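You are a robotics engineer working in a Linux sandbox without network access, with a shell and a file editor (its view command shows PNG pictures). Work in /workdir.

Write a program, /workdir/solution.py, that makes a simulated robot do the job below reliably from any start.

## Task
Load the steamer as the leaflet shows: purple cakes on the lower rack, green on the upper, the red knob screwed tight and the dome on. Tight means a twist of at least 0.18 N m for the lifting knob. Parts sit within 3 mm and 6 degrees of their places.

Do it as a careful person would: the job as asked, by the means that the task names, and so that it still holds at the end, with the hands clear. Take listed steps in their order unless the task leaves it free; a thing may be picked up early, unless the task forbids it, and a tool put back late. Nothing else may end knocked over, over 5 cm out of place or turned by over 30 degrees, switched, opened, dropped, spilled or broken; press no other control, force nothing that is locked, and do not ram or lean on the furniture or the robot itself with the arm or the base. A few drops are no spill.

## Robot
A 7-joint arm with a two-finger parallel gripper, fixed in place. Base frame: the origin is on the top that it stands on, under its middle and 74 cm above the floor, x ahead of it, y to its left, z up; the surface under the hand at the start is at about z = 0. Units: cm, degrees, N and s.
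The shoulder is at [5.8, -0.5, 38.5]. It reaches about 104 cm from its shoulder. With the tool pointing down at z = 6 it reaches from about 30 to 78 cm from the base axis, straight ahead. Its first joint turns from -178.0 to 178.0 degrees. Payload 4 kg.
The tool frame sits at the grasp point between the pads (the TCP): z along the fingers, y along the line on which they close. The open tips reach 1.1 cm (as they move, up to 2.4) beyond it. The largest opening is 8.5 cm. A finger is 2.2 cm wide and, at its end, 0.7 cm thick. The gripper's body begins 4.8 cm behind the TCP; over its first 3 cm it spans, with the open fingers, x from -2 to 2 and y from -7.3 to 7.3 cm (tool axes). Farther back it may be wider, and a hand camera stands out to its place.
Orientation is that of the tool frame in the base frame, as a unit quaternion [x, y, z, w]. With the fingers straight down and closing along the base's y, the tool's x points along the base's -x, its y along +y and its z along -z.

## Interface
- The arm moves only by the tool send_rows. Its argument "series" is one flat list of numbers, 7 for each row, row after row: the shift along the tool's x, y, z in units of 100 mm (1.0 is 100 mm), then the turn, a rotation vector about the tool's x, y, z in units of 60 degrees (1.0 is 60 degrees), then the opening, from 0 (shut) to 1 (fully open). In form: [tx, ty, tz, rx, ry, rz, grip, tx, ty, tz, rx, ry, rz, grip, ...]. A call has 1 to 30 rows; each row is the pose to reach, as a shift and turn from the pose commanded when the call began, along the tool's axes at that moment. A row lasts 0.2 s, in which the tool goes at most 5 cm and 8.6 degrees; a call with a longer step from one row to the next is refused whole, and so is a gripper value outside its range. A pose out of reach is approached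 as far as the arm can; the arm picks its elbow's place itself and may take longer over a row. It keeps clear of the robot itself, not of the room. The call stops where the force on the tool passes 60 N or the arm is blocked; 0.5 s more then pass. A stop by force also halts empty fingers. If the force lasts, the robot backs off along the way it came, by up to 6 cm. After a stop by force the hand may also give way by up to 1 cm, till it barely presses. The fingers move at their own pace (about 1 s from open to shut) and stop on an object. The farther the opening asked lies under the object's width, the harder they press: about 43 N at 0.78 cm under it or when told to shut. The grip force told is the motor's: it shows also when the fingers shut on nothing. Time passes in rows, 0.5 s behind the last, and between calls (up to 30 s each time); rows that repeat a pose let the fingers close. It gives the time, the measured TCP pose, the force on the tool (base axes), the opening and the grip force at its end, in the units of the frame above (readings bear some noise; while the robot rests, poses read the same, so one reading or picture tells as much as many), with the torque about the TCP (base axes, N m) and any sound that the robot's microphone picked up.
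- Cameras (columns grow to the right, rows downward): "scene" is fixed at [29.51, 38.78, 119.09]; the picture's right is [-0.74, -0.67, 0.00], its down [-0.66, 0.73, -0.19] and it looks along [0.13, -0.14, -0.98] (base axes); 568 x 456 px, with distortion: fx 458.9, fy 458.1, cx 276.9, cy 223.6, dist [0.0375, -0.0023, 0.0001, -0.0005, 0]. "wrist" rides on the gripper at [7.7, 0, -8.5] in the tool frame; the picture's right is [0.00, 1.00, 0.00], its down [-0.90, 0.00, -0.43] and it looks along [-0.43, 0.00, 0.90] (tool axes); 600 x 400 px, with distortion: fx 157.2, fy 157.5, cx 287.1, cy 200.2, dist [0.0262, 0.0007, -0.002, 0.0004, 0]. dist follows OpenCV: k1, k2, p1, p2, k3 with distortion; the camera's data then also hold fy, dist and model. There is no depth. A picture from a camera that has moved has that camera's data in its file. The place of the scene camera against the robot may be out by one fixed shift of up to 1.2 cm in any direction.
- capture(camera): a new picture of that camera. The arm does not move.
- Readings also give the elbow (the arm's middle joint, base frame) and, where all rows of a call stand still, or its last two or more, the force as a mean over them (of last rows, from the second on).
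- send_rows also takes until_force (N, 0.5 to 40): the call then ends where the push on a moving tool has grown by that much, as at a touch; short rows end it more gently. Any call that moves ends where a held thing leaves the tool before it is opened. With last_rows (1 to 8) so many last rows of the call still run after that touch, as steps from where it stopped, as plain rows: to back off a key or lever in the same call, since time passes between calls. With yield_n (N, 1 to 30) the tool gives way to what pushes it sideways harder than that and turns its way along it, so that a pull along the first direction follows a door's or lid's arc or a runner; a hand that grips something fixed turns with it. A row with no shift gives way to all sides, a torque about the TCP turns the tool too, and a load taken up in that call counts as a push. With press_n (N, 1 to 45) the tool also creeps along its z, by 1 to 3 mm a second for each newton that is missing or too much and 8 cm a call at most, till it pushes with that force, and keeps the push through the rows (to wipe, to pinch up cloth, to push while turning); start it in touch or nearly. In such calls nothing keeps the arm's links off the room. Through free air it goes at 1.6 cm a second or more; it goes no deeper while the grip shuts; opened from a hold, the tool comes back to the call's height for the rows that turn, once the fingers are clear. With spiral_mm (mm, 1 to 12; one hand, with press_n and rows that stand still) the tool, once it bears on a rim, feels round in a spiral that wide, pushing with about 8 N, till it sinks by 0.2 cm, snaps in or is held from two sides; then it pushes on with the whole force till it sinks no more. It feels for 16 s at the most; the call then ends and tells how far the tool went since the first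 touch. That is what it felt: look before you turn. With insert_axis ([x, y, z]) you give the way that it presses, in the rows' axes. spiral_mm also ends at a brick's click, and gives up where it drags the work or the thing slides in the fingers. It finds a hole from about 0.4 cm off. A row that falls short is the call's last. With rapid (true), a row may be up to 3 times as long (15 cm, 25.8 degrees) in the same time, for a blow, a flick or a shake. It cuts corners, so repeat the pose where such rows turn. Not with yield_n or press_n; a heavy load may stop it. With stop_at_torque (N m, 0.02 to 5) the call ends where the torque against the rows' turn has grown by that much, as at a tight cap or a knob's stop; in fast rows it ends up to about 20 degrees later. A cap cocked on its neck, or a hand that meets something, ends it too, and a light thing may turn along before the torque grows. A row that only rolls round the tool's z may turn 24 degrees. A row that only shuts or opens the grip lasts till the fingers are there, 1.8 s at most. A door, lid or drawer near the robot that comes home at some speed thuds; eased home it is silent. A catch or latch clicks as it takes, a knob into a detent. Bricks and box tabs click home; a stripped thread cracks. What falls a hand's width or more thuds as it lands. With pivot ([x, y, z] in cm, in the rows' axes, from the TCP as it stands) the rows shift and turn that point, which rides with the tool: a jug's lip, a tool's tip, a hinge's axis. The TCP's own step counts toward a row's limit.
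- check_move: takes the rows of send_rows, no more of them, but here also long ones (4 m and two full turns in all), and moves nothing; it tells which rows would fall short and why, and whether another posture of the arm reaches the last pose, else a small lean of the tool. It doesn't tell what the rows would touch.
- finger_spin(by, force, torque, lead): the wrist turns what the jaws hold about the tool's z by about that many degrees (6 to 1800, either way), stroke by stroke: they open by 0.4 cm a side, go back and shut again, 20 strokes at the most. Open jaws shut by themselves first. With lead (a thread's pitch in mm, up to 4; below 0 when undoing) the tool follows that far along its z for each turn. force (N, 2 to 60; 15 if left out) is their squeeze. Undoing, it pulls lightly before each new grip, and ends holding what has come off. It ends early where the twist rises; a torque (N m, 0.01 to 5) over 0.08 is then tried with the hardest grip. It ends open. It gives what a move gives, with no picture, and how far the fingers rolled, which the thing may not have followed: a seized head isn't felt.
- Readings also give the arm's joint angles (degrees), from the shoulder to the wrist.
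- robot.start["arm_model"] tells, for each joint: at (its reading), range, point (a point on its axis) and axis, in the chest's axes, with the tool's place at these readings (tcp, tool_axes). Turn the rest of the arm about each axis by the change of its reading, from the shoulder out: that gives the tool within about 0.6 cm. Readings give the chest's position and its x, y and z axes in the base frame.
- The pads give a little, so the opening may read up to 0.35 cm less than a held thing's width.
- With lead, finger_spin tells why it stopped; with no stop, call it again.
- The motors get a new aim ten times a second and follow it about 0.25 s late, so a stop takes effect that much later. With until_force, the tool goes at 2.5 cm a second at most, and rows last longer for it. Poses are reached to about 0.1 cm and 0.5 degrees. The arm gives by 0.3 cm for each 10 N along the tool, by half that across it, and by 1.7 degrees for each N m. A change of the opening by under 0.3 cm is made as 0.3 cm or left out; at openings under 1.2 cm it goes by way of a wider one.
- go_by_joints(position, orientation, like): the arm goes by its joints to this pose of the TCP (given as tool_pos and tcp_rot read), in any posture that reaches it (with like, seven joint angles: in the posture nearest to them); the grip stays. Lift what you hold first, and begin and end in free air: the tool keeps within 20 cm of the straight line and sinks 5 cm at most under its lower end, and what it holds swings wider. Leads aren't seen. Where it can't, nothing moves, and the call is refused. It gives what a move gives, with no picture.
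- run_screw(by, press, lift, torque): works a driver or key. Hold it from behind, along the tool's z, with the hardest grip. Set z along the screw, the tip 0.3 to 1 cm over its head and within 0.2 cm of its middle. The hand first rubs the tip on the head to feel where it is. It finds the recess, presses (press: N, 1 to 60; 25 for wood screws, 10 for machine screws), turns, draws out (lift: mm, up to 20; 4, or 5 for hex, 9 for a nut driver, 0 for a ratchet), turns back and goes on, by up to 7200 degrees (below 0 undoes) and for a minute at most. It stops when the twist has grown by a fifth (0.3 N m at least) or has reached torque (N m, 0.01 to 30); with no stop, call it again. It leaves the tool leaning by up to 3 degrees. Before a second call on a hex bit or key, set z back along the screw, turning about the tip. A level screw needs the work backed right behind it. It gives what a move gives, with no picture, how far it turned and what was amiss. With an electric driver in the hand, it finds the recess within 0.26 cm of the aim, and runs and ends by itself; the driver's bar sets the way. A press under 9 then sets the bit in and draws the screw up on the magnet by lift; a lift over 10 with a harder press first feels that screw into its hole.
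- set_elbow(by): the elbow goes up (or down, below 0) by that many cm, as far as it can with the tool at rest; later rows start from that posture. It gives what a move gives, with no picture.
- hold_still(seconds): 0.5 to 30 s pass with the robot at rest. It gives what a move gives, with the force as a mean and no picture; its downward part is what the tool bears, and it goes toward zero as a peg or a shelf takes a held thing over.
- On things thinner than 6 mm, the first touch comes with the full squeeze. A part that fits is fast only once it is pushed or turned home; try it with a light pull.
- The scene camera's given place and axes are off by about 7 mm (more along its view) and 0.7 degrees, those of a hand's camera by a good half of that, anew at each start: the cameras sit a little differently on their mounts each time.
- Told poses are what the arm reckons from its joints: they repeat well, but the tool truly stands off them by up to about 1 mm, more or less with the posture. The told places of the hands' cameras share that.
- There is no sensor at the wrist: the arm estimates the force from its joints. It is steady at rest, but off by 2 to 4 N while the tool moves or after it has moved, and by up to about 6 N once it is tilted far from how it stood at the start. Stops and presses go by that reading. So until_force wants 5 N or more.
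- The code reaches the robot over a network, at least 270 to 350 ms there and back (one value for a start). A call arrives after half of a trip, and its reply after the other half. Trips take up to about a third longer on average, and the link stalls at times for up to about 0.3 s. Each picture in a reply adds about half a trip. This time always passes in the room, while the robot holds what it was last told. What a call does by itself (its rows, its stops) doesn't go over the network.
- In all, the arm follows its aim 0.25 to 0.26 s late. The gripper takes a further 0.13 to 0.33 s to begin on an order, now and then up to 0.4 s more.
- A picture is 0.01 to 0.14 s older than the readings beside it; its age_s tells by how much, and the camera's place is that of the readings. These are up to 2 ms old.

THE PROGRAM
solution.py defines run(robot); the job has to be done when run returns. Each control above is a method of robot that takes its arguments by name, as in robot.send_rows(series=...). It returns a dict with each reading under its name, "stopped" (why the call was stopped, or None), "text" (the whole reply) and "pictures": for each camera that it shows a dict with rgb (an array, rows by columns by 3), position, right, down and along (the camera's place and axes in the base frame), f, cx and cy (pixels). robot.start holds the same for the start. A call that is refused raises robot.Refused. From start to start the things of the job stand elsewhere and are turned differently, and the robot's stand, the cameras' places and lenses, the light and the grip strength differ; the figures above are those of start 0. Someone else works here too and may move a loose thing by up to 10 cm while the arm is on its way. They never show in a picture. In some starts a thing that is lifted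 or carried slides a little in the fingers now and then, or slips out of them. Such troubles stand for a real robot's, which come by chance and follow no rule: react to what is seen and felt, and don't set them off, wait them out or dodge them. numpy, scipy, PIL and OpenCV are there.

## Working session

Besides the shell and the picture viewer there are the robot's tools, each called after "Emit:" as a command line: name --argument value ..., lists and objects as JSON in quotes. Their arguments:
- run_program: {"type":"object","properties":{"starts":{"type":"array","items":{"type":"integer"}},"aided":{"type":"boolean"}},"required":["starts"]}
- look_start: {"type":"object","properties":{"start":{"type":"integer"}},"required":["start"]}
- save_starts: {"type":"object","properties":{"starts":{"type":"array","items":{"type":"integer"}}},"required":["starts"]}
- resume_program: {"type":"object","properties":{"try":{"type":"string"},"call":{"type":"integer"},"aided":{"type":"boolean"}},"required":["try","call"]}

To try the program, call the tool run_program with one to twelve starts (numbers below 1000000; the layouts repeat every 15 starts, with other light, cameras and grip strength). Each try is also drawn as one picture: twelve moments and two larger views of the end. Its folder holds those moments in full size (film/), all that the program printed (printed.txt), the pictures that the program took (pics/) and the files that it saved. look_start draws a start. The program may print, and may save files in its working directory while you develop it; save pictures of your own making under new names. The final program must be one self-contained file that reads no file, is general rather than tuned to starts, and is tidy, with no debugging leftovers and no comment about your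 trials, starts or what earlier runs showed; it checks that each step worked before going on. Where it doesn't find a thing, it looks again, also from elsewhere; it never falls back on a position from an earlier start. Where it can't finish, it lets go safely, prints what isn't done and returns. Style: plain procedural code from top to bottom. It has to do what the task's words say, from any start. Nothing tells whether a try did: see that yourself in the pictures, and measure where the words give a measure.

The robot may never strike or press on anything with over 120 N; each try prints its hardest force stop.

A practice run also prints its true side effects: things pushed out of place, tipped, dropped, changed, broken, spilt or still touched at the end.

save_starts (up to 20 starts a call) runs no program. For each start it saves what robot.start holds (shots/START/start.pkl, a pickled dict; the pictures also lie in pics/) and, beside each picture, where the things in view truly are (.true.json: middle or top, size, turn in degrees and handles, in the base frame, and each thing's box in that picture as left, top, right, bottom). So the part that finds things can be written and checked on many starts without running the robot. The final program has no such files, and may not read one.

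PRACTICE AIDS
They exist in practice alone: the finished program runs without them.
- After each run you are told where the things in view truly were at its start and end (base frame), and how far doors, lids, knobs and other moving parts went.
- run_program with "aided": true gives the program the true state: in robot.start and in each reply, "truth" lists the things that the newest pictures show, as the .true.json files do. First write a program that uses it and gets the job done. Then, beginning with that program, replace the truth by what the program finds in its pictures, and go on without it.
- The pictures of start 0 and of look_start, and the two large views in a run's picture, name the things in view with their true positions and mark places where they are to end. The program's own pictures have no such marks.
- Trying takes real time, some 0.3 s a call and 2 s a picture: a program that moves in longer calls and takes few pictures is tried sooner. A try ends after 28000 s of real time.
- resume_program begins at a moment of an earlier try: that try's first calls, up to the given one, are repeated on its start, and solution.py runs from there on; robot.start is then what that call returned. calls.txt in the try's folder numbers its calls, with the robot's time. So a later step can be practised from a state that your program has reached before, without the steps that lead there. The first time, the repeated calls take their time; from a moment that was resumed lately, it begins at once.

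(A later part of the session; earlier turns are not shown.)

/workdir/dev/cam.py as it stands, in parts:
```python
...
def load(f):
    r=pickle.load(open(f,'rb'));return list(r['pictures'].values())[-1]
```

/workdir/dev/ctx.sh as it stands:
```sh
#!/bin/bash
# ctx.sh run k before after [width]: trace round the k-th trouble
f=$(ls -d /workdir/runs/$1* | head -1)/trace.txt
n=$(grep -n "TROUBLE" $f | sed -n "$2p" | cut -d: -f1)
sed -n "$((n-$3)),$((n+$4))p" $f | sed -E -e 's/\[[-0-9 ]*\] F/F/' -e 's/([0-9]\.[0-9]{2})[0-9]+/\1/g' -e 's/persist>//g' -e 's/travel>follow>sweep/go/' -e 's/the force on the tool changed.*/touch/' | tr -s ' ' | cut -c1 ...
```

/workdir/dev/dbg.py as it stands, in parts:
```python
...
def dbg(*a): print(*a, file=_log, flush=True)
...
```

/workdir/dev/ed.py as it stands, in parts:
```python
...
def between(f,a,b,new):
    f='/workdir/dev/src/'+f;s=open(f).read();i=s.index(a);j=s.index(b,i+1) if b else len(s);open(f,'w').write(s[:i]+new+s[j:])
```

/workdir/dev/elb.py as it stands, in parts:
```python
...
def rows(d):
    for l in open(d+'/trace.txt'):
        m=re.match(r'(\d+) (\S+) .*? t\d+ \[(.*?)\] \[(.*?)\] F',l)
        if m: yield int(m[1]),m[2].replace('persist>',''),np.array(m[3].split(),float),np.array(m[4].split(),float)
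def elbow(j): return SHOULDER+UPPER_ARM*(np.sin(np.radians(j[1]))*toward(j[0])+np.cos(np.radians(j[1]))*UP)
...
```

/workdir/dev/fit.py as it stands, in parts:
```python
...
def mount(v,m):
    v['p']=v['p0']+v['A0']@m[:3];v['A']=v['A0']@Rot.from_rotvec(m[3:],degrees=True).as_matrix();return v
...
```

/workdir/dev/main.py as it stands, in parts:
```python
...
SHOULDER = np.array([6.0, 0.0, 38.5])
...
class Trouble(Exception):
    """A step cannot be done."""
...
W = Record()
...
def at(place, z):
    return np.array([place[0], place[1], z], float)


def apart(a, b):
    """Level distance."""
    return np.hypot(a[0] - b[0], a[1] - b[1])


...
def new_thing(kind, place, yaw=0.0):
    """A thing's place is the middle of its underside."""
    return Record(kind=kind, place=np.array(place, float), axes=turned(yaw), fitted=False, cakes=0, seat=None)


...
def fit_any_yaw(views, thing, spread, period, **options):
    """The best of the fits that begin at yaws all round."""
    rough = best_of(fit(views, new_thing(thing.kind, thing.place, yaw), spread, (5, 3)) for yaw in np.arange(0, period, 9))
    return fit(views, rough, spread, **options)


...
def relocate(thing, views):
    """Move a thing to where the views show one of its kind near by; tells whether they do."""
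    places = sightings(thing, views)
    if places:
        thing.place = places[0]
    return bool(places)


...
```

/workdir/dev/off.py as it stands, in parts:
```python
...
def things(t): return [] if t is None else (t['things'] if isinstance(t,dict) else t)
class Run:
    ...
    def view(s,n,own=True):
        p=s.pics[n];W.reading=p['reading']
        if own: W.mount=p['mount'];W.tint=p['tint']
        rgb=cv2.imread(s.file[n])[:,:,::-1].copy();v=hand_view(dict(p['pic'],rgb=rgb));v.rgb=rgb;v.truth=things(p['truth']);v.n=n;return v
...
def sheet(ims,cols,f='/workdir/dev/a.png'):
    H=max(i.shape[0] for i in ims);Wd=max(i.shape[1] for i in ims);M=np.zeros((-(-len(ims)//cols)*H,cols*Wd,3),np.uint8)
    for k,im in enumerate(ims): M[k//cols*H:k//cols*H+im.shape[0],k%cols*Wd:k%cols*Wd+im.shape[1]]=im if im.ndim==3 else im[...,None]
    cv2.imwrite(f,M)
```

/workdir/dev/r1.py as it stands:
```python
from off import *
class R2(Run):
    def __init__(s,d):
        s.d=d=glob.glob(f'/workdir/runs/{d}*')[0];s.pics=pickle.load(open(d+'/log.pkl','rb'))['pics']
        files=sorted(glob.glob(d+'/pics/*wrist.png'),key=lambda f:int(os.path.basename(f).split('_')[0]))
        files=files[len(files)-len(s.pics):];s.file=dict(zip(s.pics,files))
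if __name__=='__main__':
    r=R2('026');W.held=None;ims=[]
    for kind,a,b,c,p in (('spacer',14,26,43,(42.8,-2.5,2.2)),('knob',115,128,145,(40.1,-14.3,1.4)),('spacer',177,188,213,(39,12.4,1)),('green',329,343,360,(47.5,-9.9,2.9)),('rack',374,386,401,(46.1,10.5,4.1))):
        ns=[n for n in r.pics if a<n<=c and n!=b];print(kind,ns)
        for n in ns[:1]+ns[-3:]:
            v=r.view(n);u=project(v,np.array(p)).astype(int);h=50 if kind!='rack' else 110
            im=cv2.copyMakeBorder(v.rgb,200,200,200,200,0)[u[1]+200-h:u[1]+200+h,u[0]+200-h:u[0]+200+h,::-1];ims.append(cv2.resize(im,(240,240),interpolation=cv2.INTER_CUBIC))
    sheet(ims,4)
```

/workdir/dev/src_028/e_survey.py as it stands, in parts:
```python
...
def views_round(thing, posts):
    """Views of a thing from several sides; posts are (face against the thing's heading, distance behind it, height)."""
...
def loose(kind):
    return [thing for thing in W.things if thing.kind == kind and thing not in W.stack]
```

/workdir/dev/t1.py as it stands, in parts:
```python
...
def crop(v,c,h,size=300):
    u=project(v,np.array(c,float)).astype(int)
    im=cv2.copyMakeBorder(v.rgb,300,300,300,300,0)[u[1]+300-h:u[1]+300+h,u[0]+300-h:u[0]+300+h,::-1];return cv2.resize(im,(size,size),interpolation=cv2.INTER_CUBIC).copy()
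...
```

```bash
cd /workdir; sed -n '703,760p' runs/035_start138/trace.txt | sed -E -e 's/([0-9]\.[0-9]{2})[0-9]+/\1/g' -e 's/persist>//g' -e 's/travel>follow>sweep/go/' -e 's/the force on the tool changed.*/touch/' | tr -s ' ' | cut -c1-230; echo; grep -n "^inspect\|^pan\|^STEP\|spiral" runs/035_start123/trace.txt | cut -c1-120 | sed -E 's/([0-9]\.[0-9]{2})[0-9]+/\1/g' | tr -s ' ' | tail -22
```

```text
inspect rack [55.81 17.6 10.1 ] [-0.06 -0.05 0. ] 2.25e-06 -35.60 0.69
548 screw_knob>over_rod>go 5 t982 [55.92 17.6 18.31 -0.92 0.46] [ 19 43 0 87 0 50 -20] F [-1.3, -0.2, 0.1] 3.11 18.3 
549 screw_knob>over_rod>trust_grip>check_grip>look capture
 TRUTH held lifting knob [-0.14 -0.09 1.91] tilt 0 yaw 146
grip knob [-0.06 -0. 3.17] [ 0.01 -0.02 -0.06] 0.18 0.0 0.68
550 screw_knob>over_rod>shift 3 t984 [55.87 17.64 17.32 -0.34 0.46] [ 19 44 0 88 0 48 -20] F [-0.6, -0.6, 1.3] 3.11 18.3 
551 screw_knob>start_thread>lower_to>shift 20 {'until_force': 6} t988 [55.83 17.57 16.34 -0.34 0.34] [ 19 44 0 88 0 47 -20] F [-3.5, -3.4, 3.1] 3.11 18.1 ['stopped in row 13: touch
552 screw_knob>start_thread>lower_to>shift 11 {'until_force': 6} t989 [55.83 17.58 16.34 -0.34 0.46] [ 19 44 0 88 0 47 -20] F [-3.8, -3.4, 3.2] 3.11 18.6 ['stopped in row 5: touch
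knob at [55.8 17.59 13.22]
553 screw_knob>start_thread 8 {'press_n': 5} t992 [ 55.81 17.52 16.32 -39.99 0.47] [ 26 45 11 88 -10 48 -52] F [-5.8, -4.7, 6.4] 3.11 18.4 
554 screw_knob>start_thread>holds_fast 2 t993 [ 55.81 17.53 16.32 -39.99 0.47] [ 26 45 11 88 -10 48 -52] F [-4.6, -4.2, 2.9] 3.11 18.0 
pull 0.0 [-4.6, -4.2, 2.9]
555 screw_knob>start_thread>holds_fast 2 t994 [ 55.82 17.53 16.32 -39.99 0.47] [ 26 45 11 88 -10 48 -52] F [-3.9, -4.0, 1.1] 3.11 18.1 
pull 0.0 [-3.9, -4.0, 1.1]
556 screw_knob>start_thread>holds_fast 2 t995 [ 55.82 17.53 16.32 -39.99 0.47] [ 26 45 11 88 -10 48 -52] F [-2.7, -3.5, -2.5] 3.11 18.6 
pull 0.0 [-2.7, -3.5, -2.5]
557 screw_knob>start_thread>holds_fast 2 t997 [ 55.82 17.54 16.33 -40.5 0.37] [ 26 45 11 88 -10 48 -52] F [-2.5, -3.0, -3.5] 3.11 17.8 
pull 0.00 [-2.5, -3.0, -3.5]
558 screw_knob>start_thread>holds_fast 2 t998 [ 55.79 17.77 16.33 -39.88 0.55] [ 26 45 11 88 -10 48 -52] F [-1.0, -1.4, -12.5] 3.11 18.4 
pull 0.00 [-1.0, -1.4, -12.5]
559 screw_knob>let_go>set_fingers 1 t1001 [ 55.84 17.79 16.33 -39.99 0.4 ] [ 26 45 11 88 -10 48 -52] F [-0.9, -1.4, 1.5] 5.01 0.1 
560 screw_knob>shift 1 {'until_force': 10} t1002 [ 55.8 17.76 16.92 -40.5 0.4 ] [ 26 44 11 88 -10 49 -52] F [-0.8, -0.4, 1.3] 5.01 0.0 
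561 screw_knob><genexpr>>spin_knob finger_spin {'by': 720, 'force': 15, 'torque': 0.33, 'lead': 1.25} t1064 [ 55.75 17.9 16.7 -40.97 0.6 ] [ 27 45 12 87 -10 49 -53] F [-0.4, -0.9, 2.0] 4.76 0.1 ['fingers rolled: 720.0', 'strokes: 
562 screw_knob><genexpr>>spin_knob finger_spin {'by': 720, 'force': 15, 'torque': 0.33, 'lead': 1.25} t1127 [ 55.78 17.91 16.44 -40.97 0.78] [ 28 45 12 87 -10 50 -54] F [-1.5, -0.8, -0.1] 4.76 0.0 ['fingers rolled: 720.0', 'stroke
563 screw_knob><genexpr>>spin_knob finger_spin {'by': 720, 'force': 15, 'torque': 0.33, 'lead': 1.25} t1199 [ 55.82 17.86 16.28 -22.02 0.51] [ 24 45 7 87 -5 49 -38] F [-1.2, -0.8, 0.0] 4.76 0.1 ['fingers rolled: 687.0', 'strokes: 
564 screw_knob>spin_knob finger_spin {'by': 720, 'force': 15, 'torque': 0.33, 'lead': 1.25} t1212 [ 55.79 17.88 16.27 -25.66 0.42] [ 25 45 8 87 -6 49 -41] F [-1.0, -0.5, -0.2] 4.76 0.1 ['fingers rolled: 1.0', 'strokes: 2', 'stoppe
565 screw_knob>set_fingers 1 t1213 [ 55.79 17.87 16.27 -25.66 0.42] [ 25 45 8 87 -6 49 -41] F [-1.0, -0.5, -0.2] 5.04 0.1 
566 screw_knob>shift 5 t1215 [ 55.74 17.87 20.24 -25.65 0.39] [ 24 41 8 86 -6 53 -41] F [-1.0, -1.0, 0.3] 5.04 0.0 
567 screw_knob>measure_knob>inspect>go 6 t1217 [48.44 17.79 20.31 -0.57 0.11] [ 23 34 1 101 0 45 -23] F [-1.0, -1.4, 0.5] 5.04 0.1 
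568 screw_knob>measure_knob>inspect>go 2 t1218 [48.37 17.66 17.53 -0.69 0. ] [ 23 37 1 102 0 41 -23] F [-0.3, -1.0, 0.3] 5.04 0.0 
569 screw_knob>measure_knob>inspect>look capture
inspect rack [55.86 17.86 10.1 ] [-0.01 0.22 0. ] 2.25e-06 -35.54 0.69
knob seated [-0.1 0.19 -0.02] 0.95
STEP 569 put_dome
570 put_dome>take>pick>set_fingers 1 t1220 [48.37 17.67 17.57 -0.69 0.11] [ 23 37 1 102 0 41 -23] F [-0.3, -1.0, 0.2] 5.85 0.1 
571 put_dome>take>pick>go 2 t1222 [48.36 17.69 20.17 -0.69 0.11] [ 23 34 1 101 0 45 -23] F [-0.2, -1.7, 0.7] 5.85 0.0 
572 put_dome>take>pick>go 11 t1225 [ 45.07 -13.2 20.19 -18.53 -0.15] [-16 30 5 110 -4 41 4] F [-0.2, -0.9, 1.3] 5.85 0.0 
573 put_dome>take>pick>look capture
measure dome [ 45.08 -13.2 0. ] [ 44.74 -12.75 0. ] 0.79
574 put_dome>take>pick>go 2 t1227 [ 44.72 -12.68 20.18 -18.53 0.24] [-15 29 5 111 -4 40 3] F [-1.4, 0.0, 0.6] 5.85 0.0 
575 put_dome>take>pick>grip>shift 1 t1228 [ 44.76 -12.82 18.2 -17.94 -0.42] [-15 32 5 111 -4 38 4] F [-1.3, -0.9, 0.2] 5.85 0.0 
576 put_dome>take>pick>grip>shift 7 {'until_force': 10} t1230 [ 44.76 -12.79 15.2 -18.42 -0.13] [-16 35 4 113 -5 32 5] F [-1.1, -0.8, 1.1] 5.85 0.0 
577 put_dome>take>pick>grip>set_fingers 1 t1232 [ 44.8 -12.77 15.17 -18.42 -0.02] [-16 35 4 113 -5 32 4] F [-0.3, 0.7, 0.6] 3.56 23.6 
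578 put_dome>take>pick>shift 6 t1234 [ 44.72 -12.72 20.31 -18.3 0.34] [-15 29 5 111 -4 40 4] F [-1.5, -0.6, -3.4] 3.56 23.4 
579 put_dome>go 6 t1236 [ 44.76 -12.77 31.91 -18.3 0.34] [-14 18 6 101 -2 60 2] F [0.0, -1.2, -4.2] 3.56 23.2 
580 put_dome>go 17 t1241 [55.93 17.72 31.85 19.7 -0.11] [16 34 -7 76 4 70 -3] F [-1.1, -0.6, -3.2] 3.56 23.1 
581 put_dome>seat_dome>trust_grip>check_grip>look capture
 TRUTH held glass dome [-0.02 0.01 7.55] tilt 0 yaw 152
grip dome [-0.06 -0. 15.17] [ 0.04 0.05 -0.01] 0.22 -7.81e-05 0.59
582 put_dome>seat_dome>shift 1 t1243 [55.98 17.73 31.13 19.23 0. ] [16 34 -7 76 4 69 -3] F [-0.4, -1.1, -2.8] 3.56 23.2 
583 put_dome>seat_dome>lower_to>shift 11 {'until_force': 6} t1248 [55.92 17.67 20.62 19.23 -0.11] [16 41 -6 85 5 54 -4] F [0.3, -1.2, -3.6] 3.56 23.2 
584 put_dome>seat_dome>lower_to>shift 13 {'until_force': 6} t1252 [55.87 17.72 18.55 19.23 -0.09] [16 43 -6 86 5 51 -4] F [-1.2, -1.6, -1.7] 3.56 23.4 ['stopped in row 13: touch
585 put_dome>seat_dome>lower_to>shift 2 {'until_force': 6} t1253 [55.87 17.71 18.55 19.23 0.02] [16 43 -6 86 5 51 -4] F [-1.7, -1.7, 0.6] 3.56 22.7 ['stopped in row 2: touch
dome at [55.86 17.68 3.39]
586 put_dome>seat_dome>leave>set_fingers 1 t1254 [55.85 17.7 18.56 19.23 -0.47] [16 43 -6 86 5 52 -4] F [-1.1, -1.2, 0.2] 5.8 0.1 
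587 put_dome>seat_dome>leave>shift 3 t1256 [55.85 17.66 22.54 19.23 -0.25] [16 40 -6 84 5 57 -4] F [-1.1, -0.6, 0.3] 5.8 0.1 
588 put_dome>set_fingers 1 t1257 [55.89 17.7 22.55 19.23 -0.36] [16 40 -6 84 5 57 -4] F [-1.4, -0.6, 0.1] 5.8 0.1 
589 put_dome>go 2 t1258 [55.86 17.7 23.6 19.23 -0.36] [16 39 -6 83 5 58 -4] F [-0.6, -0.7, 0.5] 5.8 0.1 

390:inspect rack [55.9 17.78 10.1 ] [0.04 0.09 0. ] 0.0 -35.68 0.76
391:STEP 296 load_cake green cake 0
452:inspect rack [55.89 17.75 10.1 ] [0.03 0.06 0. ] 0.0 -35.78 0.75
464:inspect rack [55.89 17.75 10.1 ] [0.04 0.06 0. ] 0.0 -35.44 0.66
467:STEP 360 load_cake green cake 1
481:inspect rack [55.87 17.75 10.1 ] [0.02 0.06 0. ] 0.0 -35.42 0.64
493:inspect rack [55.84 17.75 10.1 ] [-0.01 0.06 0. ] 0.0 -35.02 0.63
496:STEP 380 load_cake green cake 2
531:inspect rack [55.86 17.77 10.1 ] [0. 0.08 0. ] 8.53e-07 -35.00 0.66
543:inspect rack [55.86 17.73 10.1 ] [0. 0.04 0. ] 8.53e-07 -35.52 0.57
546:STEP 418 load_cake green cake 3
586:inspect rack [55.9 17.74 10.1 ] [0.05 0.05 0. ] 8.53e-07 35.99 0.60
598:inspect rack [55.88 17.75 10.1 ] [0.02 0.06 0. ] 8.53e-07 -35.70 0.54
601:STEP 461 load_cake green cake 4
648:inspect rack [55.88 17.76 10.1 ] [0.03 0.07 0. ] 8.53e-07 -35.47 0.59
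660:inspect rack [55.89 17.76 10.1 ] [0.04 0.07 0. ] 8.53e-07 -35.28 0.62
663:STEP 511 screw_knob
677:inspect rack [55.9 17.76 10.1 ] [0.04 0.07 0. ] 8.53e-07 -35.45 0.56
708:inspect rack [55.7 17.96 10.1 ] [-0.15 0.27 0. ] 1.20e-06 -33.60 0.59
721:pan 4 [55.71 17.9 0. ] -133.57 0.85
727:inspect rack [55.71 17.94 10.1 ] [0.01 0.05 0. ] 8.53e-07 -35.41 0.61
729:STEP 561 put_dome
```

```bash
cd /workdir; dev/ctx.sh 035_start165 1 5 32 150; echo ......; dev/ctx.sh 035_start167 1 4 10 150; echo ......; dev/ctx.sh 035_start183 1 4 8 150; echo .....;  dev/ctx.sh 035_start183 2 4 8 150
```

```text
measure green cake [68.02 22.04 0. ] [67.89 22.02 0. ] 0.70
461 load_cake>take>pick>grip>shift 1 t858 [67.93 21.96 6.48 19.58 0.05] F [1.3, 0.9, -1.1] 6.05 0.0 
462 load_cake>take>pick>grip>shift 7 {'until_force': 10} t860 [67.84 21.99 3.38 19.58 -0.07] F [1.1, 0.6, -1.4] 6.05 0.1 
463 load_cake>take>pick>grip>set_fingers 1 t862 [67.86 22.01 3.45 19.58 -0.07] F [1.1, 0.6, -1.2] 4.67 20.8 
464 load_cake>take>pick>shift 5 t864 [67.86 22.03 8.42 19.58 -0.07] F [1.5, 0.2, -2.2] 4.67 0.5 
TROUBLE the green cake slipped out of the fingers
465 clear_hand>set_fingers 1 t865 [67.88 22.04 8.42 19.58 -0.07] F [1.5, 0.3, -1.8] 5.63 0.1 
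466 clear_hand>shift 10 {'until_force': 12} t870 [67.86 22.06 18. 19.58 -0.06] F [1.1, 0.0, -2.0] 5.63 0.2 
467 recover>set_fingers 1 t871 [67.85 22.05 17.96 19.58 -0.06] F [1.0, -0.1, -2.2] 6.05 0.0 
468 recover>find_fallen>views_round>go 3 t873 [67.85 22.13 22.03 19.58 0.04] F [1.6, 1.2, -1.9] 6.05 0.1 
469 recover>find_fallen>views_round>go 10 t876 [ 67.84 21.5 21.99 -35.64 -0.22] F [0.7, 0.2, -0.8] 6.05 0.2 
470 recover>find_fallen>views_round>go 10 t879 [ 67.85 21.07 21.96 269.68 0.16] F [0.9, 0.2, -1.3] 6.05 0.1 
471 recover>find_fallen>views_round>look capture
472 recover>find_fallen>views_round>go 10 t882 [ 68.35 21.65 22.05 -35.64 -0.07] F [1.6, 0.1, -2.0] 6.05 0.0 
473 recover>find_fallen>views_round>go 10 t885 [68.83 22.47 21.99 20.04 0.21] F [0.1, 0.7, -1.5] 6.05 0.0 
474 recover>find_fallen>views_round>look capture
475 recover>find_fallen>views_round>go 10 t888 [68.09 22.58 22.04 74.63 0.09] F [0.9, 0.6, -1.7] 6.05 0.1 
476 recover>find_fallen>views_round>go 10 t891 [ 67.23 22.86 21.95 129.95 0.31] F [0.6, 1.2, -1.8] 6.05 0.1 
477 recover>find_fallen>views_round>go>raise_elbow set_elbow {'by': 20} t893 [ 67.25 22.92 21.96 129.84 0.15] F [0.2, 0.4, -0.5] 6.05 0.0 ['out of rea
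478 recover>find_fallen>views_round>look capture
fallen green cake 3 [67.68 23.17 0. ] 0.85
479 recover>find_fallen>views_round>go 13 t898 [67.34 22.67 21.94 56.82 -0.15] F [1.2, 0.8, -0.9] 6.05 0.1 
480 recover>find_fallen>views_round>go 13 t902 [ 67.57 22.39 21.96 -16.44 0.19] F [0.5, 0.3, -2.2] 6.05 0.0 
481 recover>find_fallen>views_round>go 13 t905 [ 67.66 22.14 22. -89.68 0.08] F [1.3, 0.6, -1.0] 6.05 0.0 
482 recover>find_fallen>views_round>go 4 t907 [ 67.68 22.15 12.93 -89.11 0.16] F [1.0, 0.9, -0.6] 6.05 0.0 
483 recover>find_fallen>views_round>look capture
484 recover>find_fallen>views_round>go 10 t910 [ 68.15 22.79 13.05 -34.55 -0.22] F [2.0, 0.4, -1.3] 6.05 0.1 
485 recover>find_fallen>views_round>go 10 t913 [68.62 23.5 12.93 20.73 0.23] F [1.5, -0.5, -2.3] 6.05 0.1 
486 recover>find_fallen>views_round>look capture
487 recover>find_fallen>views_round>go 10 t917 [67.81 23.81 13.1 75.62 -0.07] F [2.0, 1.6, -0.6] 6.05 0.1 
488 recover>find_fallen>views_round>go 10 t920 [ 67.06 23.85 12.94 130.71 0. ] F [1.7, -0.3, -1.0] 6.05 0.1 
489 recover>find_fallen>views_round>look capture
fallen green cake 6 [67.64 23.17 0. ] 0.88
fallen fit 6 [68.31 21.21 1.69] 72.26 108.93 0.61
490 recover>go 5 t924 [ 67.53 23.33 12.93 108.71 -9.89] F [0.6, 1.7, -0.1] 6.05 0.0 
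491 recover>go 3 t926 [ 67.56 23.31 8.68 108.85 -10.05] F [0.8, 0.8, 0.1] 6.05 0.1 
492 recover>grip>shift 1 t927 [ 67.75 23.25 6.79 108.82 -9.92] F [1.2, 0.5, -0.6] 6.05 0.1 
493 recover>grip>shift 7 {'until_force': 10} t929 [ 67.49 23.34 3.6 108.85 -9.98] F [1.2, 0.1, -0.8] 6.05 0.1 
......
322 load_rack>take>pick>grip>shift 1 t606 [56.94 28.63 6.12 28.96 -0.16] F [0.3, -0.1, -0.3] 4.15 0.0 
323 load_rack>take>pick>grip>shift 7 {'until_force': 10} t608 [56.79 28.57 3.11 29.55 -0.06] F [-0.8, 0.0, 0.8] 4.15 0.1 
324 load_rack>take>pick>grip>set_fingers 1 t611 [56.86 28.65 3.12 29.55 -0.03] F [1.9, 0.6, -0.5] 2.21 26.0 
325 load_rack>take>pick>shift 6 t613 [56.8 28.65 8.14 29.55 0.33] F [0.0, 0.6, -0.7] 1.56 0.1 ['stopped in row 6: the held thing left the tool; the co
TROUBLE the rack slipped out of the fingers
326 clear_hand>set_fingers 1 t614 [56.81 28.66 8.15 29.55 0.19] F [1.7, -0.4, 0.1] 2.52 0.1 
327 clear_hand>shift 10 {'until_force': 12} t619 [56.79 28.68 17.99 29.55 0.33] F [-0.2, -0.2, -1.5] 2.52 0.1 
328 recover>set_fingers 1 t621 [56.79 28.68 18. 29.55 0.19] F [-0.1, -0.2, -1.5] 4.25 0.1 
329 recover>find_fallen>views_round>go 5 t623 [56.79 28.6 31.05 29.55 0.34] F [1.6, -0.6, 0.4] 4.25 0.0 
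330 recover>find_fallen>views_round>go 10 t626 [ 56.95 28.15 30.95 -25.41 0.09] F [-1.9, 0.5, -0.7] 4.25 0.0 
331 recover>find_fallen>views_round>go 10 t629 [ 56.96 27.65 31.03 -80.76 0.41] F [1.4, 1.4, 0.6] 4.25 0.1 
332 recover>find_fallen>views_round>look capture
333 recover>find_fallen>views_round>go 10 t632 [ 57.32 28.42 31.02 -25.65 0.03] F [-0.3, -0.2, -2.0] 4.25 0.1 
334 recover>find_fallen>views_round>go 10 t635 [57.64 29.06 30.95 29.66 0.22] F [-0.5, 0.2, -1.2] 4.25 0.0 
335 recover>find_fallen>views_round>look capture
......
111 load_rack>take>pick>grip>shift 1 t208 [31.93 49.98 6.11 62.52 -0.16] F [-1.9, -0.3, 0.4] 4.22 0.0 
112 load_rack>take>pick>grip>shift 7 {'until_force': 10} t210 [31.93 49.93 3.04 62.52 -0.26] F [-1.2, 0.3, 0.4] 4.22 0.1 
113 load_rack>take>pick>grip>set_fingers 1 t213 [31.95 49.97 3.07 62.52 -0.02] F [-1.0, 0.3, 0.2] 2.31 24.9 
114 load_rack>take>pick>shift 6 t214 [31.95 50.02 7.78 62.52 0.26] F [-1.8, 1.3, 0.1] 1.29 0.0 ['stopped in row 6: the held thing left the tool; the c
TROUBLE the rack slipped out of the fingers
115 clear_hand>set_fingers 1 t216 [31.94 49.98 7.75 62.52 0.16] F [-1.8, 0.9, 0.2] 2.28 0.0 
116 clear_hand>shift 11 {'until_force': 12} t221 [31.92 50.02 18.04 62.52 0.2 ] F [-1.8, 0.6, -1.1] 2.28 0.0 
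117 recover>set_fingers 1 t222 [31.92 50.04 18.03 62.52 0.16] F [-1.8, 0.6, -1.1] 4.22 0.1 
118 recover>find_fallen>views_round>go 5 t224 [31.88 49.95 30.96 62.52 0.2 ] F [-0.6, 0.5, 0.1] 4.22 0.1 
119 recover>find_fallen>views_round>go 10 t227 [32.24 49.73 31.02 7.45 0.35] F [-0.2, 0.1, -0.5] 4.22 0.0 
120 recover>find_fallen>views_round>go 10 t230 [ 32.62 49.27 30.98 -47.39 -0.12] F [-1.6, 0.7, 0.3] 4.22 0.1 
121 recover>find_fallen>views_round>go>raise_elbow set_elbow {'by': 20} t232 [ 32.64 49.26 31.03 -47.28 -0.16] F [-2.2, 0.5, 0.0] 4.22 0.0 ['out of re
122 recover>find_fallen>views_round>look capture
.....
312 load_rack>take>pick>grip>shift 1 t574 [31.91 49.85 6.06 62.77 0.22] F [-1.4, 0.4, 0.6] 4.22 0.1 
313 load_rack>take>pick>grip>shift 6 {'until_force': 10} t576 [31.87 49.94 3.14 62.77 0.08] F [-1.4, 1.8, 1.6] 4.22 0.0 
314 load_rack>take>pick>grip>set_fingers 1 t578 [31.88 49.94 3.19 62.26 -0.28] F [-1.8, 1.5, 1.4] 2.31 24.8 
315 load_rack>take>pick>shift 6 t579 [31.93 49.88 6.83 62.26 0.08] F [-1.9, 0.0, -0.3] 1.63 0.1 ['stopped in row 5: the held thing left the tool; the 
TROUBLE the rack slipped out of the fingers
316 clear_hand>set_fingers 1 t581 [31.92 49.85 6.79 62.26 -0.08] F [-2.0, 0.2, -0.2] 2.65 0.1 
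317 clear_hand>shift 12 {'until_force': 12} t586 [31.94 49.81 18.09 62.26 -0.08] F [-0.9, 0.2, -0.1] 2.65 0.0 
318 recover>set_fingers 1 t588 [31.9 49.86 18.05 62.26 -0.22] F [-0.6, 0.0, 0.1] 4.25 0.2 
319 recover>find_fallen>views_round>go 5 t590 [31.93 49.74 31.03 62.26 0.37] F [-1.3, 1.5, -0.6] 4.25 0.1 
320 recover>find_fallen>views_round>go 10 t592 [32.24 49.51 30.95 7.57 -0.48] F [-1.1, 1.2, 0.3] 4.25 0.1 
321 recover>find_fallen>views_round>go 10 t595 [ 32.61 49.11 31.06 -47.65 0. ] F [-1.2, 1.2, 0.5] 4.25 0.0 
322 recover>find_fallen>views_round>look capture
323 recover>find_fallen>views_round>go 10 t599 [32.46 50. 31.05 7.68 0.13] F [-2.0, 0.0, -0.1] 4.25 0.1 
```

```bash
cd /workdir; grep -n "^calibrate\|^seated\|^STEP" runs/035_start165/trace.txt | sed -E 's/([0-9]\.[0-9]{2})[0-9]+/\1/g' | tr -s ' ' | cut -c1-150; cat dev/inj.py
```

```text
2:STEP 1 find_steamer
62:calibrate 7 [59.9 32.09 0. ] [ 0.59 0.35 -0.15 0.44 -1.26 -1.01] 0.09
85:calibrate 7 [74.42 18.23 0. ] [-0.18 -0.03 1.36 -0.1 0.33 0.16] 0.96
102:STEP 97 load_spacer 1.6
134:STEP 121 load_rack 4.7 0
168:STEP 144 load_cake purple cake 0
199:seated [ 0.1 0.04 -0.14] -1.82 0.70
201:STEP 168 load_cake purple cake 1
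235:seated [ 0.05 -0.14 -0.12] -1.18 0.81
237:STEP 195 load_cake purple cake 2
268:seated [ 0.11 -0.02 -0.12] 0.58 0.83
270:STEP 218 load_cake purple cake 3
303:seated [ 0.06 -0.02 -0.15] -1.19 0.73
305:STEP 244 load_cake purple cake 4
375:seated [ 0.02 -0.07 -0.11] 2.35 0.86
377:STEP 304 load_spacer 7.0
405:STEP 324 load_rack 10.1 36
438:STEP 346 load_cake green cake 0
471:seated [ 0.07 0.1 -0.11] -28.66 0.73
490:seated [ 0.11 0.08 -0.12] -4.37 0.8
492:STEP 386 load_cake green cake 1
536:seated [-0.09 -0.04 -0.05] -1.47 0.87
538:STEP 420 load_cake green cake 2
565:seated [ 0.14 0.01 -0.19] 2.88 0.72
567:STEP 440 load_cake green cake 3
700:seated [-0.01 -0.01 -0.01] 1.79 0.62
702:STEP 553 load_cake green cake 4
756:seated [ 0.05 -0.1 -0.03] 1.48 0.77
758:STEP 597 screw_knob
801:STEP 628 put_dome


# ---- fault injection (practice only). steps: 1 spacer 2 rack 3-7 purple 8 spacer 9 rack 10-14 green 15 knob 16 dome
_PLANS = {
 54.34: {1: 'tip', 2: 'carry', 4: 'carry', 15: 'carry'},
 54.14: {1: 'view', 3: 'tip', 9: 'rod', 16: 'carry'},
 54.25: {4: 'carry', 9: 'view', 15: 'tip'},
 48.0: {2: 'rod', 5: 'carry', 8: 'view', 16: 'seat'},
 47.48: {3: 'carry', 6: 'carry', 8: 'rod', 15: 'view'},
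 41.66: {1: 'carry', 6: 'tip', 10: 'carry', 16: 'carry'},
 40.54: {4: 'carry', 7: 'carry', 11: 'carry', 15: 'tip'},
 38.0: {3: 'carry', 5: 'carry', 12: 'carry', 15: 'carry'},
}
_state = dict(step=-1, plan=None, plans={})
_persist2 = persist
def persist(step, *details):
    _state['step'] += 1; _state['plan'] = _state['plans'].get(_state['step'])
    return _persist2(step, *details)
def _send(s, **kw):
    who = '>'.join(fr.name for fr in _tb.extract_stack()[:-1] if 'solution' in fr.filename)
    n, plan = len(kw['series']) // 7, _state['plan']
    send = _Spy.__getattr__(s, 'send_rows')
    if not plan or not W.held or 'take' in who: return send(**kw)
    rows, k, h = np.array(kw['series']).reshape(-1, 7), None, hand_now()
    if plan == 'carry' and 'sweep' in who and n >= 8 and h[2] > 12: k = int(0.4 * n)
    if plan == 'view' and 'sweep' in who and 'inspect' not in who and 'put_dome' not in who: k = 0
    if plan == 'pan' and 'seat_dome' in who: k = 0
    if plan == 'seat' and 'seat_dome' in who and carried().place[2] < 6: k = 0
    if plan == 'rod' and 'lower_to' in who and carried().place[2] < 13.3: k = 0
    if plan == 'rod' and 'start_thread' in who and 'lower_to' not in who: k = 0
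    if plan == 'hole' and 'seat_cake' in who: k = 0
    if plan == 'tip' and 'sweep' in who:
        for z in (8, 10, 12, 15, 18):
            for lean in (70, -60):
                way = [stance(h, z, h[3], l) for l in np.linspace(0, lean, 11)]
                if k is None and all(reachable(w, 1) for w in way) and clearance(way, 6).min() > 1 and abs(z - h[2]) < 9:
                    rows = np.array(rows_for([stance(h, (z + h[2]) / 2, h[3], 0)] + way + way[-1:] * 2)).reshape(-1, 7); k = 13; n = 14
    if k is None: return send(**kw)
    if k == 0: rows = np.zeros((1, 7))
    rows[k:, 6] = min((W.held.width + 1.0) / WIDEST, 1); rows = rows[:k + 5]; rows = np.vstack([rows] + [rows[-1:]] * max(0, k + 5 - len(rows)))
    _state['plan'] = None; dbg('INJECT', plan, W.held.kind, who[-60:]); print('INJECT', plan, W.held.kind)
    r = send(series=rows[:30].ravel().tolist())
    if plan == 'tip':
        old = W.reading; W.reading = r; g = hand_now(); W.opening = (W.held.width + 1.0); thing = carried(); W.reading = r
        send(series=rows_for([raised(g, 2), raised(g, 4)] + [stance(g, g[2] + 4, g[3], l) for l in np.linspace(g[4], 0, 11)]))
        r = send(series=[0.] * 6 + [W.opening / WIDEST])
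    return r
_Spy.send_rows = _send
_run2 = run
def run(robot):
    _state['plans'] = _PLANS.get(robot.start['tool_pos'][0], {})
    _run2(robot)
_find_fallen = find_fallen
def find_fallen(thing):
    ok = _find_fallen(thing)
    t = W.robot.capture(camera='wrist').get('truth') or []; T = t['things'] if isinstance(t, dict) else t
    T = [x for x in T if thing.kind.split()[0] in x['name']]
    if T:
        x = min(T, key=lambda x: apart(x['centre'], thing.place)); dbg('fallen TRUTH', x['name'], x['centre'], 'tilt', x['tilt'], 'yaw', x['yaw'])
    return ok
```

```bash
cd /workdir; sed -n '438,491p' runs/035_start165/trace.txt | sed -E -e 's/\[[-0-9 ]*\] F/F/' -e 's/([0-9]\.[0-9]{2})[0-9]+/\1/g' -e 's/persist>//g' -e 's/travel>follow>sweep/go/' -e 's/the force on the tool changed.*/touch/' | tr -s ' ' | cut -c1-130 | grep -v ">go "; sed -n '38,86p' runs/035_start165/trace.txt | grep "capture\|calib" | grep -v ">go"| cut -c1-120 | grep -v sweep; cat dev/t1.py dev/t5.py
```

```text
STEP 346 load_cake green cake 0
347 load_cake>take>pick>set_fingers 1 t659 [ 44.94 8.58 17.67 -12.06 -0.24] F [2.1, 1.4, -1.6] 6.08 0.1 
352 load_cake>take>pick>look capture
measure green cake [ 28.6 -11.86 0. ] [ 28.55 -11.67 0. ] 0.66
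353 load_cake>take>pick>grip>shift 1 t668 [ 28.5 -11.69 6.54 -27.66 0.19] F [-0.2, 1.2, -1.6] 6.08 0.0 
354 load_cake>take>pick>grip>shift 7 {'until_force': 10} t670 [ 28.59 -11.66 3.44 -26.96 0.53] F [1.3, 0.0, -0.3] 6.08 0.0 
355 load_cake>take>pick>grip>set_fingers 1 t672 [ 28.57 -11.65 3.47 -26.96 0.53] F [1.2, 0.0, -0.2] 4.67 18.3 
356 load_cake>take>pick>shift 6 t675 [ 28.64 -11.68 8.42 -27.07 0.17] F [1.8, 1.3, -1.9] 4.67 17.8 
363 load_cake>inspect>look capture
 TRUTH held green cake cup [-0.05 0. 1.49] tilt 1 yaw -26
inspect rack [52.26 7.14 10.1 ] [-0.03 0.03 0. ] 1.20e-06 -35.87 0.71
365 load_cake>seat_cake>shift 1 t691 [54.75 12.09 16.72 70.78 0.8 ] F [1.0, 1.1, -1.8] 4.67 18.1 
366 load_cake>seat_cake>trust_grip>check_grip>look capture
 TRUTH held green cake cup [0.01 0.05 1.42] tilt 0 yaw -25
grip green cake [-0.04 0. 3.47] [-0.04 -0. -0.02] 0.78 2.00 0.71
367 load_cake>seat_cake>shift 1 t693 [54.84 12.15 14.45 69.38 1.3 ] F [1.5, 0.5, -0.6] 4.67 17.9 
368 load_cake>seat_cake>lower_to>shift 7 {'until_force': 6} t695 [54.84 12.09 12.61 69.38 1.56] F [1.2, 0.6, -1.2] 4.67 18.6 
369 load_cake>seat_cake>leave>set_fingers 1 t697 [54.84 12.09 12.62 69.39 1.37] F [0.3, 1.3, 0.0] 5.63 0.0 
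370 load_cake>seat_cake>leave>shift 4 t698 [54.78 12.09 17.61 69.39 1.37] F [0.1, 0.4, -1.1] 5.63 0.1 
372 load_cake>inspect>look capture
inspect rack [52.24 7.09 10.1 ] [-0.06 -0.02 0. ] 1.20e-06 35.90 0.64
seated [ 0.07 0.1 -0.11] -28.66 0.73
shown 0.5
373 load_cake>set_fingers 1 t702 [49.7 0.1 17.6 69.48 -0.17] F [0.1, 1.3, -1.3] 5.63 0.2 
375 load_cake>grip>shift 1 t705 [54.73 12.1 15.72 68.4 0.06] F [1.5, 1.8, -0.8] 5.63 0.0 
376 load_cake>grip>shift 7 {'until_force': 10} t708 [54.82 12.13 12.67 68.91 0.06] F [0.5, -0.3, -0.6] 5.63 0.0 
377 load_cake>grip>set_fingers 1 t709 [54.8 12.12 12.68 68.91 0.06] F [0.5, -0.3, -0.2] 4.67 23.3 
378 load_cake>shift 5 t711 [54.77 12.13 14.76 68.91 0.06] F [1.3, 1.4, -1.6] 4.67 23.1 
379 load_cake>seat_cake>shift 1 t712 [54.75 12.09 17.16 68.24 0.09] F [0.0, 1.1, -1.6] 4.67 23.6 
380 load_cake>seat_cake>trust_grip>check_grip>look capture
 TRUTH held green cake cup [0.12 0. 2.06] tilt 1 yaw -25
grip green cake [-0.01 0. 3.88] [ 0.05 -0.01 0.17] 1.62 26.81 0.80
381 load_cake>seat_cake>shift 1 t714 [54.82 12.01 15.05 71.35 1.75] F [1.2, 0.7, -0.1] 4.67 23.8 
382 load_cake>seat_cake>lower_to>shift 6 {'until_force': 6} t716 [54.82 11.99 13.24 71.19 1.75] F [1.0, 1.5, -0.9] 4.67 23.4 
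383 load_cake>seat_cake>leave>set_fingers 1 t718 [54.81 11.97 13.23 71.77 1.65] F [1.6, 0.8, -0.3] 5.63 0.0 
384 load_cake>seat_cake>leave>shift 3 t719 [54.8 11.94 17.67 71.77 1.65] F [1.7, 2.6, -1.2] 5.63 0.1 
386 load_cake>inspect>look capture
inspect rack [52.24 7.06 10.1 ] [-0.05 -0.04 0. ] 1.20e-06 35.83 0.64
seated [ 0.11 0.08 -0.12] -4.37 0.8
shown 0.51
40 persist>persist>find_steamer>calibrate>views_round>look capture
43 persist>persist>find_steamer>calibrate>views_round>look capture
46 persist>persist>find_steamer>calibrate>views_round>look capture
49 persist>persist>find_steamer>calibrate>views_round>look capture
52 persist>persist>find_steamer>calibrate>views_round>look capture
56 persist>persist>find_steamer>calibrate>views_round>look capture
60 persist>persist>find_steamer>calibrate>views_round>look capture
calibrate 7 [59.9  32.09  0.  ] [ 0.59  0.35 -0.15  0.44 -1.26 -1.01] 0.09137895389704362
64 persist>persist>find_steamer>calibrate>views_round>look capture
67 persist>persist>find_steamer>calibrate>views_round>look capture
70 persist>persist>find_steamer>calibrate>views_round>look capture
73 persist>persist>find_steamer>calibrate>views_round>look capture
76 persist>persist>find_steamer>calibrate>views_round>look capture
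79 persist>persist>find_steamer>calibrate>views_round>look capture
82 persist>persist>find_steamer>calibrate>views_round>look capture
calibrate 7 [74.42 18.23  0.  ] [-0.18 -0.03  1.36 -0.1   0.33  0.16] 0.960780487804878
from r1 import *
W.held=None
def crop(v,c,h,size=300):
    u=project(v,np.array(c,float)).astype(int)
    im=cv2.copyMakeBorder(v.rgb,300,300,300,300,0)[u[1]+300-h:u[1]+300+h,u[0]+300-h:u[0]+300+h,::-1];return cv2.resize(im,(size,size),interpolation=cv2.INTER_CUBIC).copy()
def fallen(r,k=None):
    L=open(r.d+'/trace.txt').read().split('\n');out=[];cur=[]
    for l in L:
        if 'views_round>look capture' in l and 'find_fallen' in l: cur.append(int(l.split()[0]))
        if l.startswith('fallen TRUTH'): out.append((cur,l));cur=[]
    return out
if __name__=='__main__':
    ims=[]
    r=R2('027_start35');ims+=[crop(r.view(n),(55.1,9.1,6),70) for n in (213,)]
    for run,k,c in (('027_start35',5,(46.8,23.8,1.9)),('027_start31',0,(45.3,-10.5,1.9)),('027_start33',2,(70.3,-14.1,2.2)),('027_start30',2,(51.3,18.2,1.2)),('027_start27',1,(41.3,-2.9,2.2))):
        r=R2(run);F=fallen(r);
        k=[i for i,f in enumerate(F) if str(c[0]) in f[1]][-1 if '27' in run[4:] else 0];print(run,F[k])
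        ims+=[crop(r.view(n),c,45) for n in F[k][0]]
    sheet(ims,6)
from t1 import *
import re
exec(open('dbg.py').read().split('def _plain')[1].join(['def _plain','']))
_pk=pickle
def state(run,call=None):
    d=glob.glob(f'/workdir/runs/{run}*')[0];S=pickle.load(open(d+'/states.pkl','rb'));_restore(S[call or max(S)]);return d
if __name__=='__main__':
    state('028_start38')
    for t in W.things: print(t.kind,t.place,t in W.stack)
    print([(l.place,yaw_of(l)) for l in W.leaflets]);print(W.table);print(W.walls)
    c=W.clutter;print(c[np.hypot(c[:,0]-21.8,c[:,1]+33.8)<14])
```

```bash
cd /workdir/dev; cat r1.py | head -50; cat > v1.py <<'E'
from t1 import *
r=R2('035_start165')
ims=[crop(r.view(372),(54.8,12.1,12),30),crop(r.view(386),(54.8,12.1,12),30),crop(r.view(366),(54.8,12.1,16),50)]
ims+=[crop(r.view(n),(59.9,32.1,0),150) for n in (40,43,46,49,52,56)]
sheet(ims,3)
E
python3 v1.py; python3 - <<'E'
import pickle
P=pickle.load(open('/workdir/runs/035_start165/log.pkl','rb'))['pics']
for n in (5,40,49,60,64):
    if n in P:
        t=P[n]['truth'];t=t['things'] if isinstance(t,dict) else t
        print(n,[(x['name'],x['centre']) for x in t if 'rack' in x['name']])
E
```

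```text
from off import *
class R2(Run):
    def __init__(s,d):
        s.d=d=glob.glob(f'/workdir/runs/{d}*')[0];s.pics=pickle.load(open(d+'/log.pkl','rb'))['pics']
        files=sorted(glob.glob(d+'/pics/*wrist.png'),key=lambda f:int(os.path.basename(f).split('_')[0]))
        files=files[len(files)-len(s.pics):];s.file=dict(zip(s.pics,files))
if __name__=='__main__':
    r=R2('026');W.held=None;ims=[]
    for kind,a,b,c,p in (('spacer',14,26,43,(42.8,-2.5,2.2)),('knob',115,128,145,(40.1,-14.3,1.4)),('spacer',177,188,213,(39,12.4,1)),('green',329,343,360,(47.5,-9.9,2.9)),('rack',374,386,401,(46.1,10.5,4.1))):
        ns=[n for n in r.pics if a<n<=c and n!=b];print(kind,ns)
        for n in ns[:1]+ns[-3:]:
            v=r.view(n);u=project(v,np.array(p)).astype(int);h=50 if kind!='rack' else 110
            im=cv2.copyMakeBorder(v.rgb,200,200,200,200,0)[u[1]+200-h:u[1]+200+h,u[0]+200-h:u[0]+200+h,::-1];ims.append(cv2.resize(im,(240,240),interpolation=cv2.INTER_CUBIC))
    sheet(ims,4)
40 [('steaming rack', [60.5, 30.6, 1.2]), ('steaming rack', [74.5, 18.3, 1.2])]
49 [('steaming rack', [60.5, 30.6, 1.2]), ('steaming rack', [74.5, 18.3, 1.2])]
60 [('steaming rack', [60.5, 30.6, 1.2]), ('steaming rack', [74.5, 18.3, 1.2])]
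64 [('steaming rack', [60.5, 30.6, 1.2]), ('steaming rack', [74.5, 18.3, 1.2])]
```

View /workdir/dev/a.png

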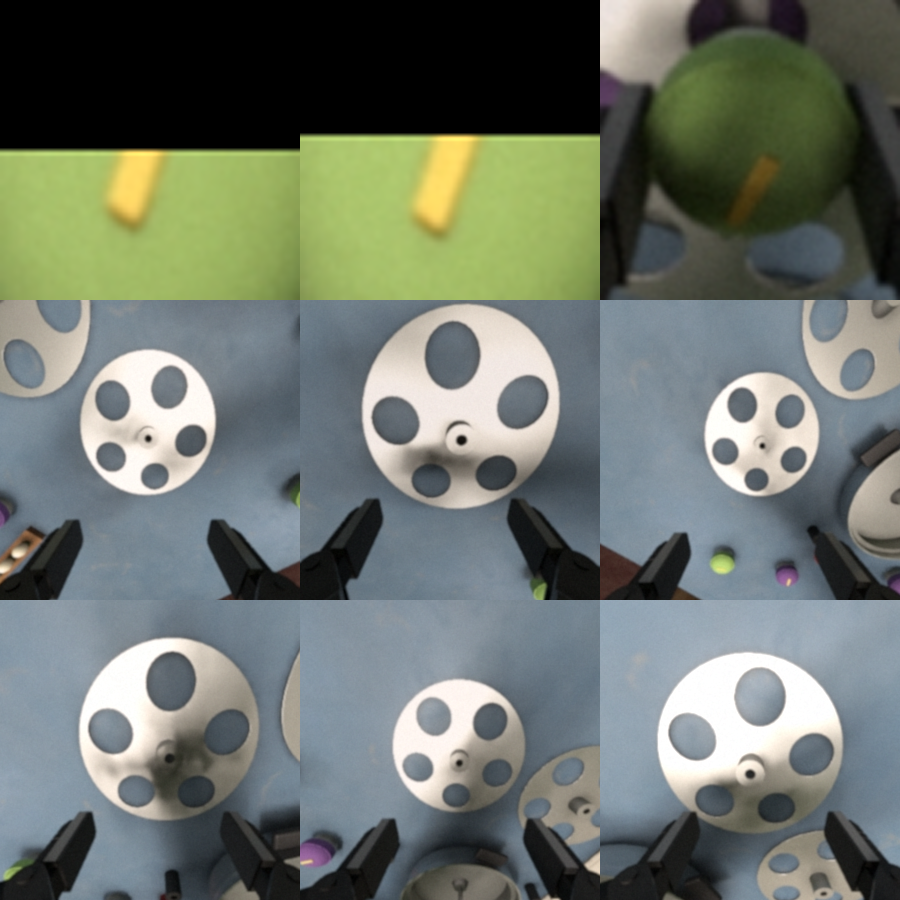

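```bash
cd /workdir/dev; cat off.py | head -60; cat > v2.py <<'E'
from t1 import *
import time
def calviews(r):
    ns=[n for n,p in r.pics.items() if 'calibrate' in p['who']]
    return ns
r=R2('035_start165');ns=calviews(r)[:7]
W.mount=np.zeros(6)
views=[r.view(n) for n in ns];W.mount=np.zeros(6);W.stack=[]
rack=new_thing('rack',(60.5,30.6,0));W.things=[rack]
print(relocate(rack,views),rack.place)
for along in (0,0.8,-0.8):
    W.mount=np.array([0,0,along,0,0,0.]);t=time.time()
    f=fit_any_yaw(views, rack, (1, 1, 0, 0, 0, 10), 72, reaches=(12, 10, 8, 6, 4, 3, 2, 2), mount_spread=(0.6, 0.6))
    print(along,f.place,f.mount,f.quality,time.time()-t)
E
python3 v2.py
```

```text
import sys,pickle,glob,json,os;sys.path.insert(0,'/workdir/dev')
os.system('cat /workdir/dev/src/*.py > /workdir/dev/main.$$; mv /workdir/dev/main.$$ /workdir/dev/main.py')
import main
from main import *
main.dbg=print
np.set_printoptions(precision=2,suppress=True,linewidth=200)
def things(t): return [] if t is None else (t['things'] if isinstance(t,dict) else t)
class Run:
    def __init__(s,d):
        s.d=d=glob.glob(f'/workdir/runs/{d}*')[0];L=pickle.load(open(d+'/log.pkl','rb'));s.start=L['start'];s.pics=L['pics']
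        files=sorted(f for f in glob.glob(d+'/pics/*.png') if not os.path.basename(f).startswith('000'))
        assert len(files)==len(s.pics),(len(files),len(s.pics))
        s.file=dict(zip(s.pics,files));s.truth={}
        for t in things(s.start.get('truth'))+[t for p in s.pics.values() if 'survey' in p['who'] for t in things(p['truth'])]: s.truth[(t['name'],*t['centre'])]=t
        s.truth=list(s.truth.values())
    def begin(s):
        W.reading,W.opening,W.held=s.start,WIDEST,None;W.mount,W.things,W.stack,W.clutter,W.leaflets=np.zeros(6),[],[],np.zeros((0,4)),[]
        scene,wrist=s.start['pictures']['scene'],s.start['pictures']['wrist'];W.tint=table_tint(wrist['rgb'][:220])
        W.views=[make_view(scene,table_tint(scene['rgb'])),hand_view(wrist)];W.views[0].rgb=scene['rgb'];W.views[1].rgb=wrist['rgb']
    def view(s,n,own=True):
        p=s.pics[n];W.reading=p['reading']
        if own: W.mount=p['mount'];W.tint=p['tint']
        rgb=cv2.imread(s.file[n])[:,:,::-1].copy();v=hand_view(dict(p['pic'],rgb=rgb));v.rgb=rgb;v.truth=things(p['truth']);v.n=n;return v
    def views(s,who,own=True): return [s.view(n,own) for n,p in s.pics.items() if who in p['who']]
def sheet(ims,cols,f='/workdir/dev/a.png'):
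    H=max(i.shape[0] for i in ims);Wd=max(i.shape[1] for i in ims);M=np.zeros((-(-len(ims)//cols)*H,cols*Wd,3),np.uint8)
    for k,im in enumerate(ims): M[k//cols*H:k//cols*H+im.shape[0],k%cols*Wd:k%cols*Wd+im.shape[1]]=im if im.ndim==3 else im[...,None]
    cv2.imwrite(f,M)
True [59.81 31.88  0.  ]
0 [60.46 30.59  0.  ] [-0.21 -0.02  1.35 -0.05  0.64 -0.67] 0.9618188795088258 1.7600481510162354
0.8 [60.46 30.59  0.  ] [-0.21 -0.02  1.35 -0.05  0.63 -0.66] 0.9618188795088258 1.760150671005249
-0.8 [60.07 31.55  0.  ] [ 0.42 -0.   -0.19 -0.18 -1.13 -0.26] 0.10212588578574407 1.6470000743865967
```

```bash
cd /workdir/dev; cp -r src src_035; cat ed.py; python3 - <<'E'
from ed import *
between('src/e_survey.py','def calibrate():','def loose(kind):','''def fit_mount(views, rack):
    """Fit the hand camera's mounting error to views of a rack; tells whether that worked."""
    for along in (0, 0.9, -0.9):  # the camera's place is least sure along its view
        W.mount = np.array([0, 0, along, 0, 0, 0.0])
        if relocate(rack, views):
            found = fit_any_yaw(views, rack, (1, 1, 0, 0, 0, 10), 72, reaches=(12, 10, 8, 6, 4, 3, 2, 2), mount_spread=(0.6, 0.6))
            dbg("calibrate", len(views), found.place, found.mount, found.quality)
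            if found.quality > 0.7:
                W.mount = found.mount
                return True
    W.mount = np.zeros(6)
    return False


def calibrate():
    """Find how the hand camera sits on its mount, from views of a rack from all round."""
    posts = [(-120, 3, 14), (-80, 3, 7), (-30, 5, 18), (0, 4, 8), (40, 3, 13), (80, 3, 7), (120, 3, 14)]
    for _ in range(2):
        for rack in sorted(loose("rack"), key=lambda rack: abs(apart(rack.place, SHOULDER) - 50)):
            views = views_round(rack, posts)
            if len(views) < 4:
                continue
            if fit_mount(views, rack):
                return
            relocate(rack, views[-2:])
    raise Trouble("the hand camera could not be calibrated")


''')
E
sed -n '/^def fit_mount/,/^def loose/p' src/e_survey.py | tail -8
cat > v2.py <<'E'
from t1 import *
import time
main.dbg=lambda *a:None
for run in ['035_start%d'%s for s in (101,102,115,118,123,138,165,167,173,178,183,185)]:
    r=R2(run);ns=[n for n,p in r.pics.items() if 'calibrate' in p['who']][:7]
    true=list(r.pics.values())[-1]['mount']
    T=[t for t in things(r.pics[ns[0]]['truth']) if 'rack' in t['name']]
    out=[]
    for along in (-1.7,-1.0,1.0,1.7):
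        views=[r.view(n) for n in ns];W.mount=np.zeros(6);W.stack=[]
        for v in views: v.origin=v.origin+v.axes@[0,0,true[2]-along]
        c=np.mean([v.hand[:2] for v in views],0);t=min(T,key=lambda t:apart(t['centre'],c))
        rack=new_thing('rack',at(t['centre'],0)+[0.8,-0.6,0]);W.things=[rack]
        ok=fit_mount(views,rack);out.append((ok,round(float(W.mount[2]),2)))
    print(run,true,out,flush=True)
E
python3 v2.py
```

```text
def sub(f,a,b):
    f='/workdir/dev/src/'+f;s=open(f).read(); assert s.count(a)==1,(f,a,s.count(a)); open(f,'w').write(s.replace(a,b))
def between(f,a,b,new):
    f='/workdir/dev/src/'+f;s=open(f).read();i=s.index(a);j=s.index(b,i+1) if b else len(s);open(f,'w').write(s[:i]+new+s[j:])Traceback (most recent call last):
  File "<stdin>", line 2, in <module>
  File "/workdir/dev/ed.py", line 4, in between
    f='/workdir/dev/src/'+f;s=open(f).read();i=s.index(a);j=s.index(b,i+1) if b else len(s);open(f,'w').write(s[:i]+new+s[j:])
                              ~~~~^^^
FileNotFoundError: [Errno 2] No such file or directory: '/workdir/dev/src/src/e_survey.py'
Traceback (most recent call last):
  File "/workdir/dev/v2.py", line 14, in <module>
    ok=fit_mount(views,rack);out.append((ok,round(float(W.mount[2]),2)))
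       ^^^^^^^^^
NameError: name 'fit_mount' is not defined
```

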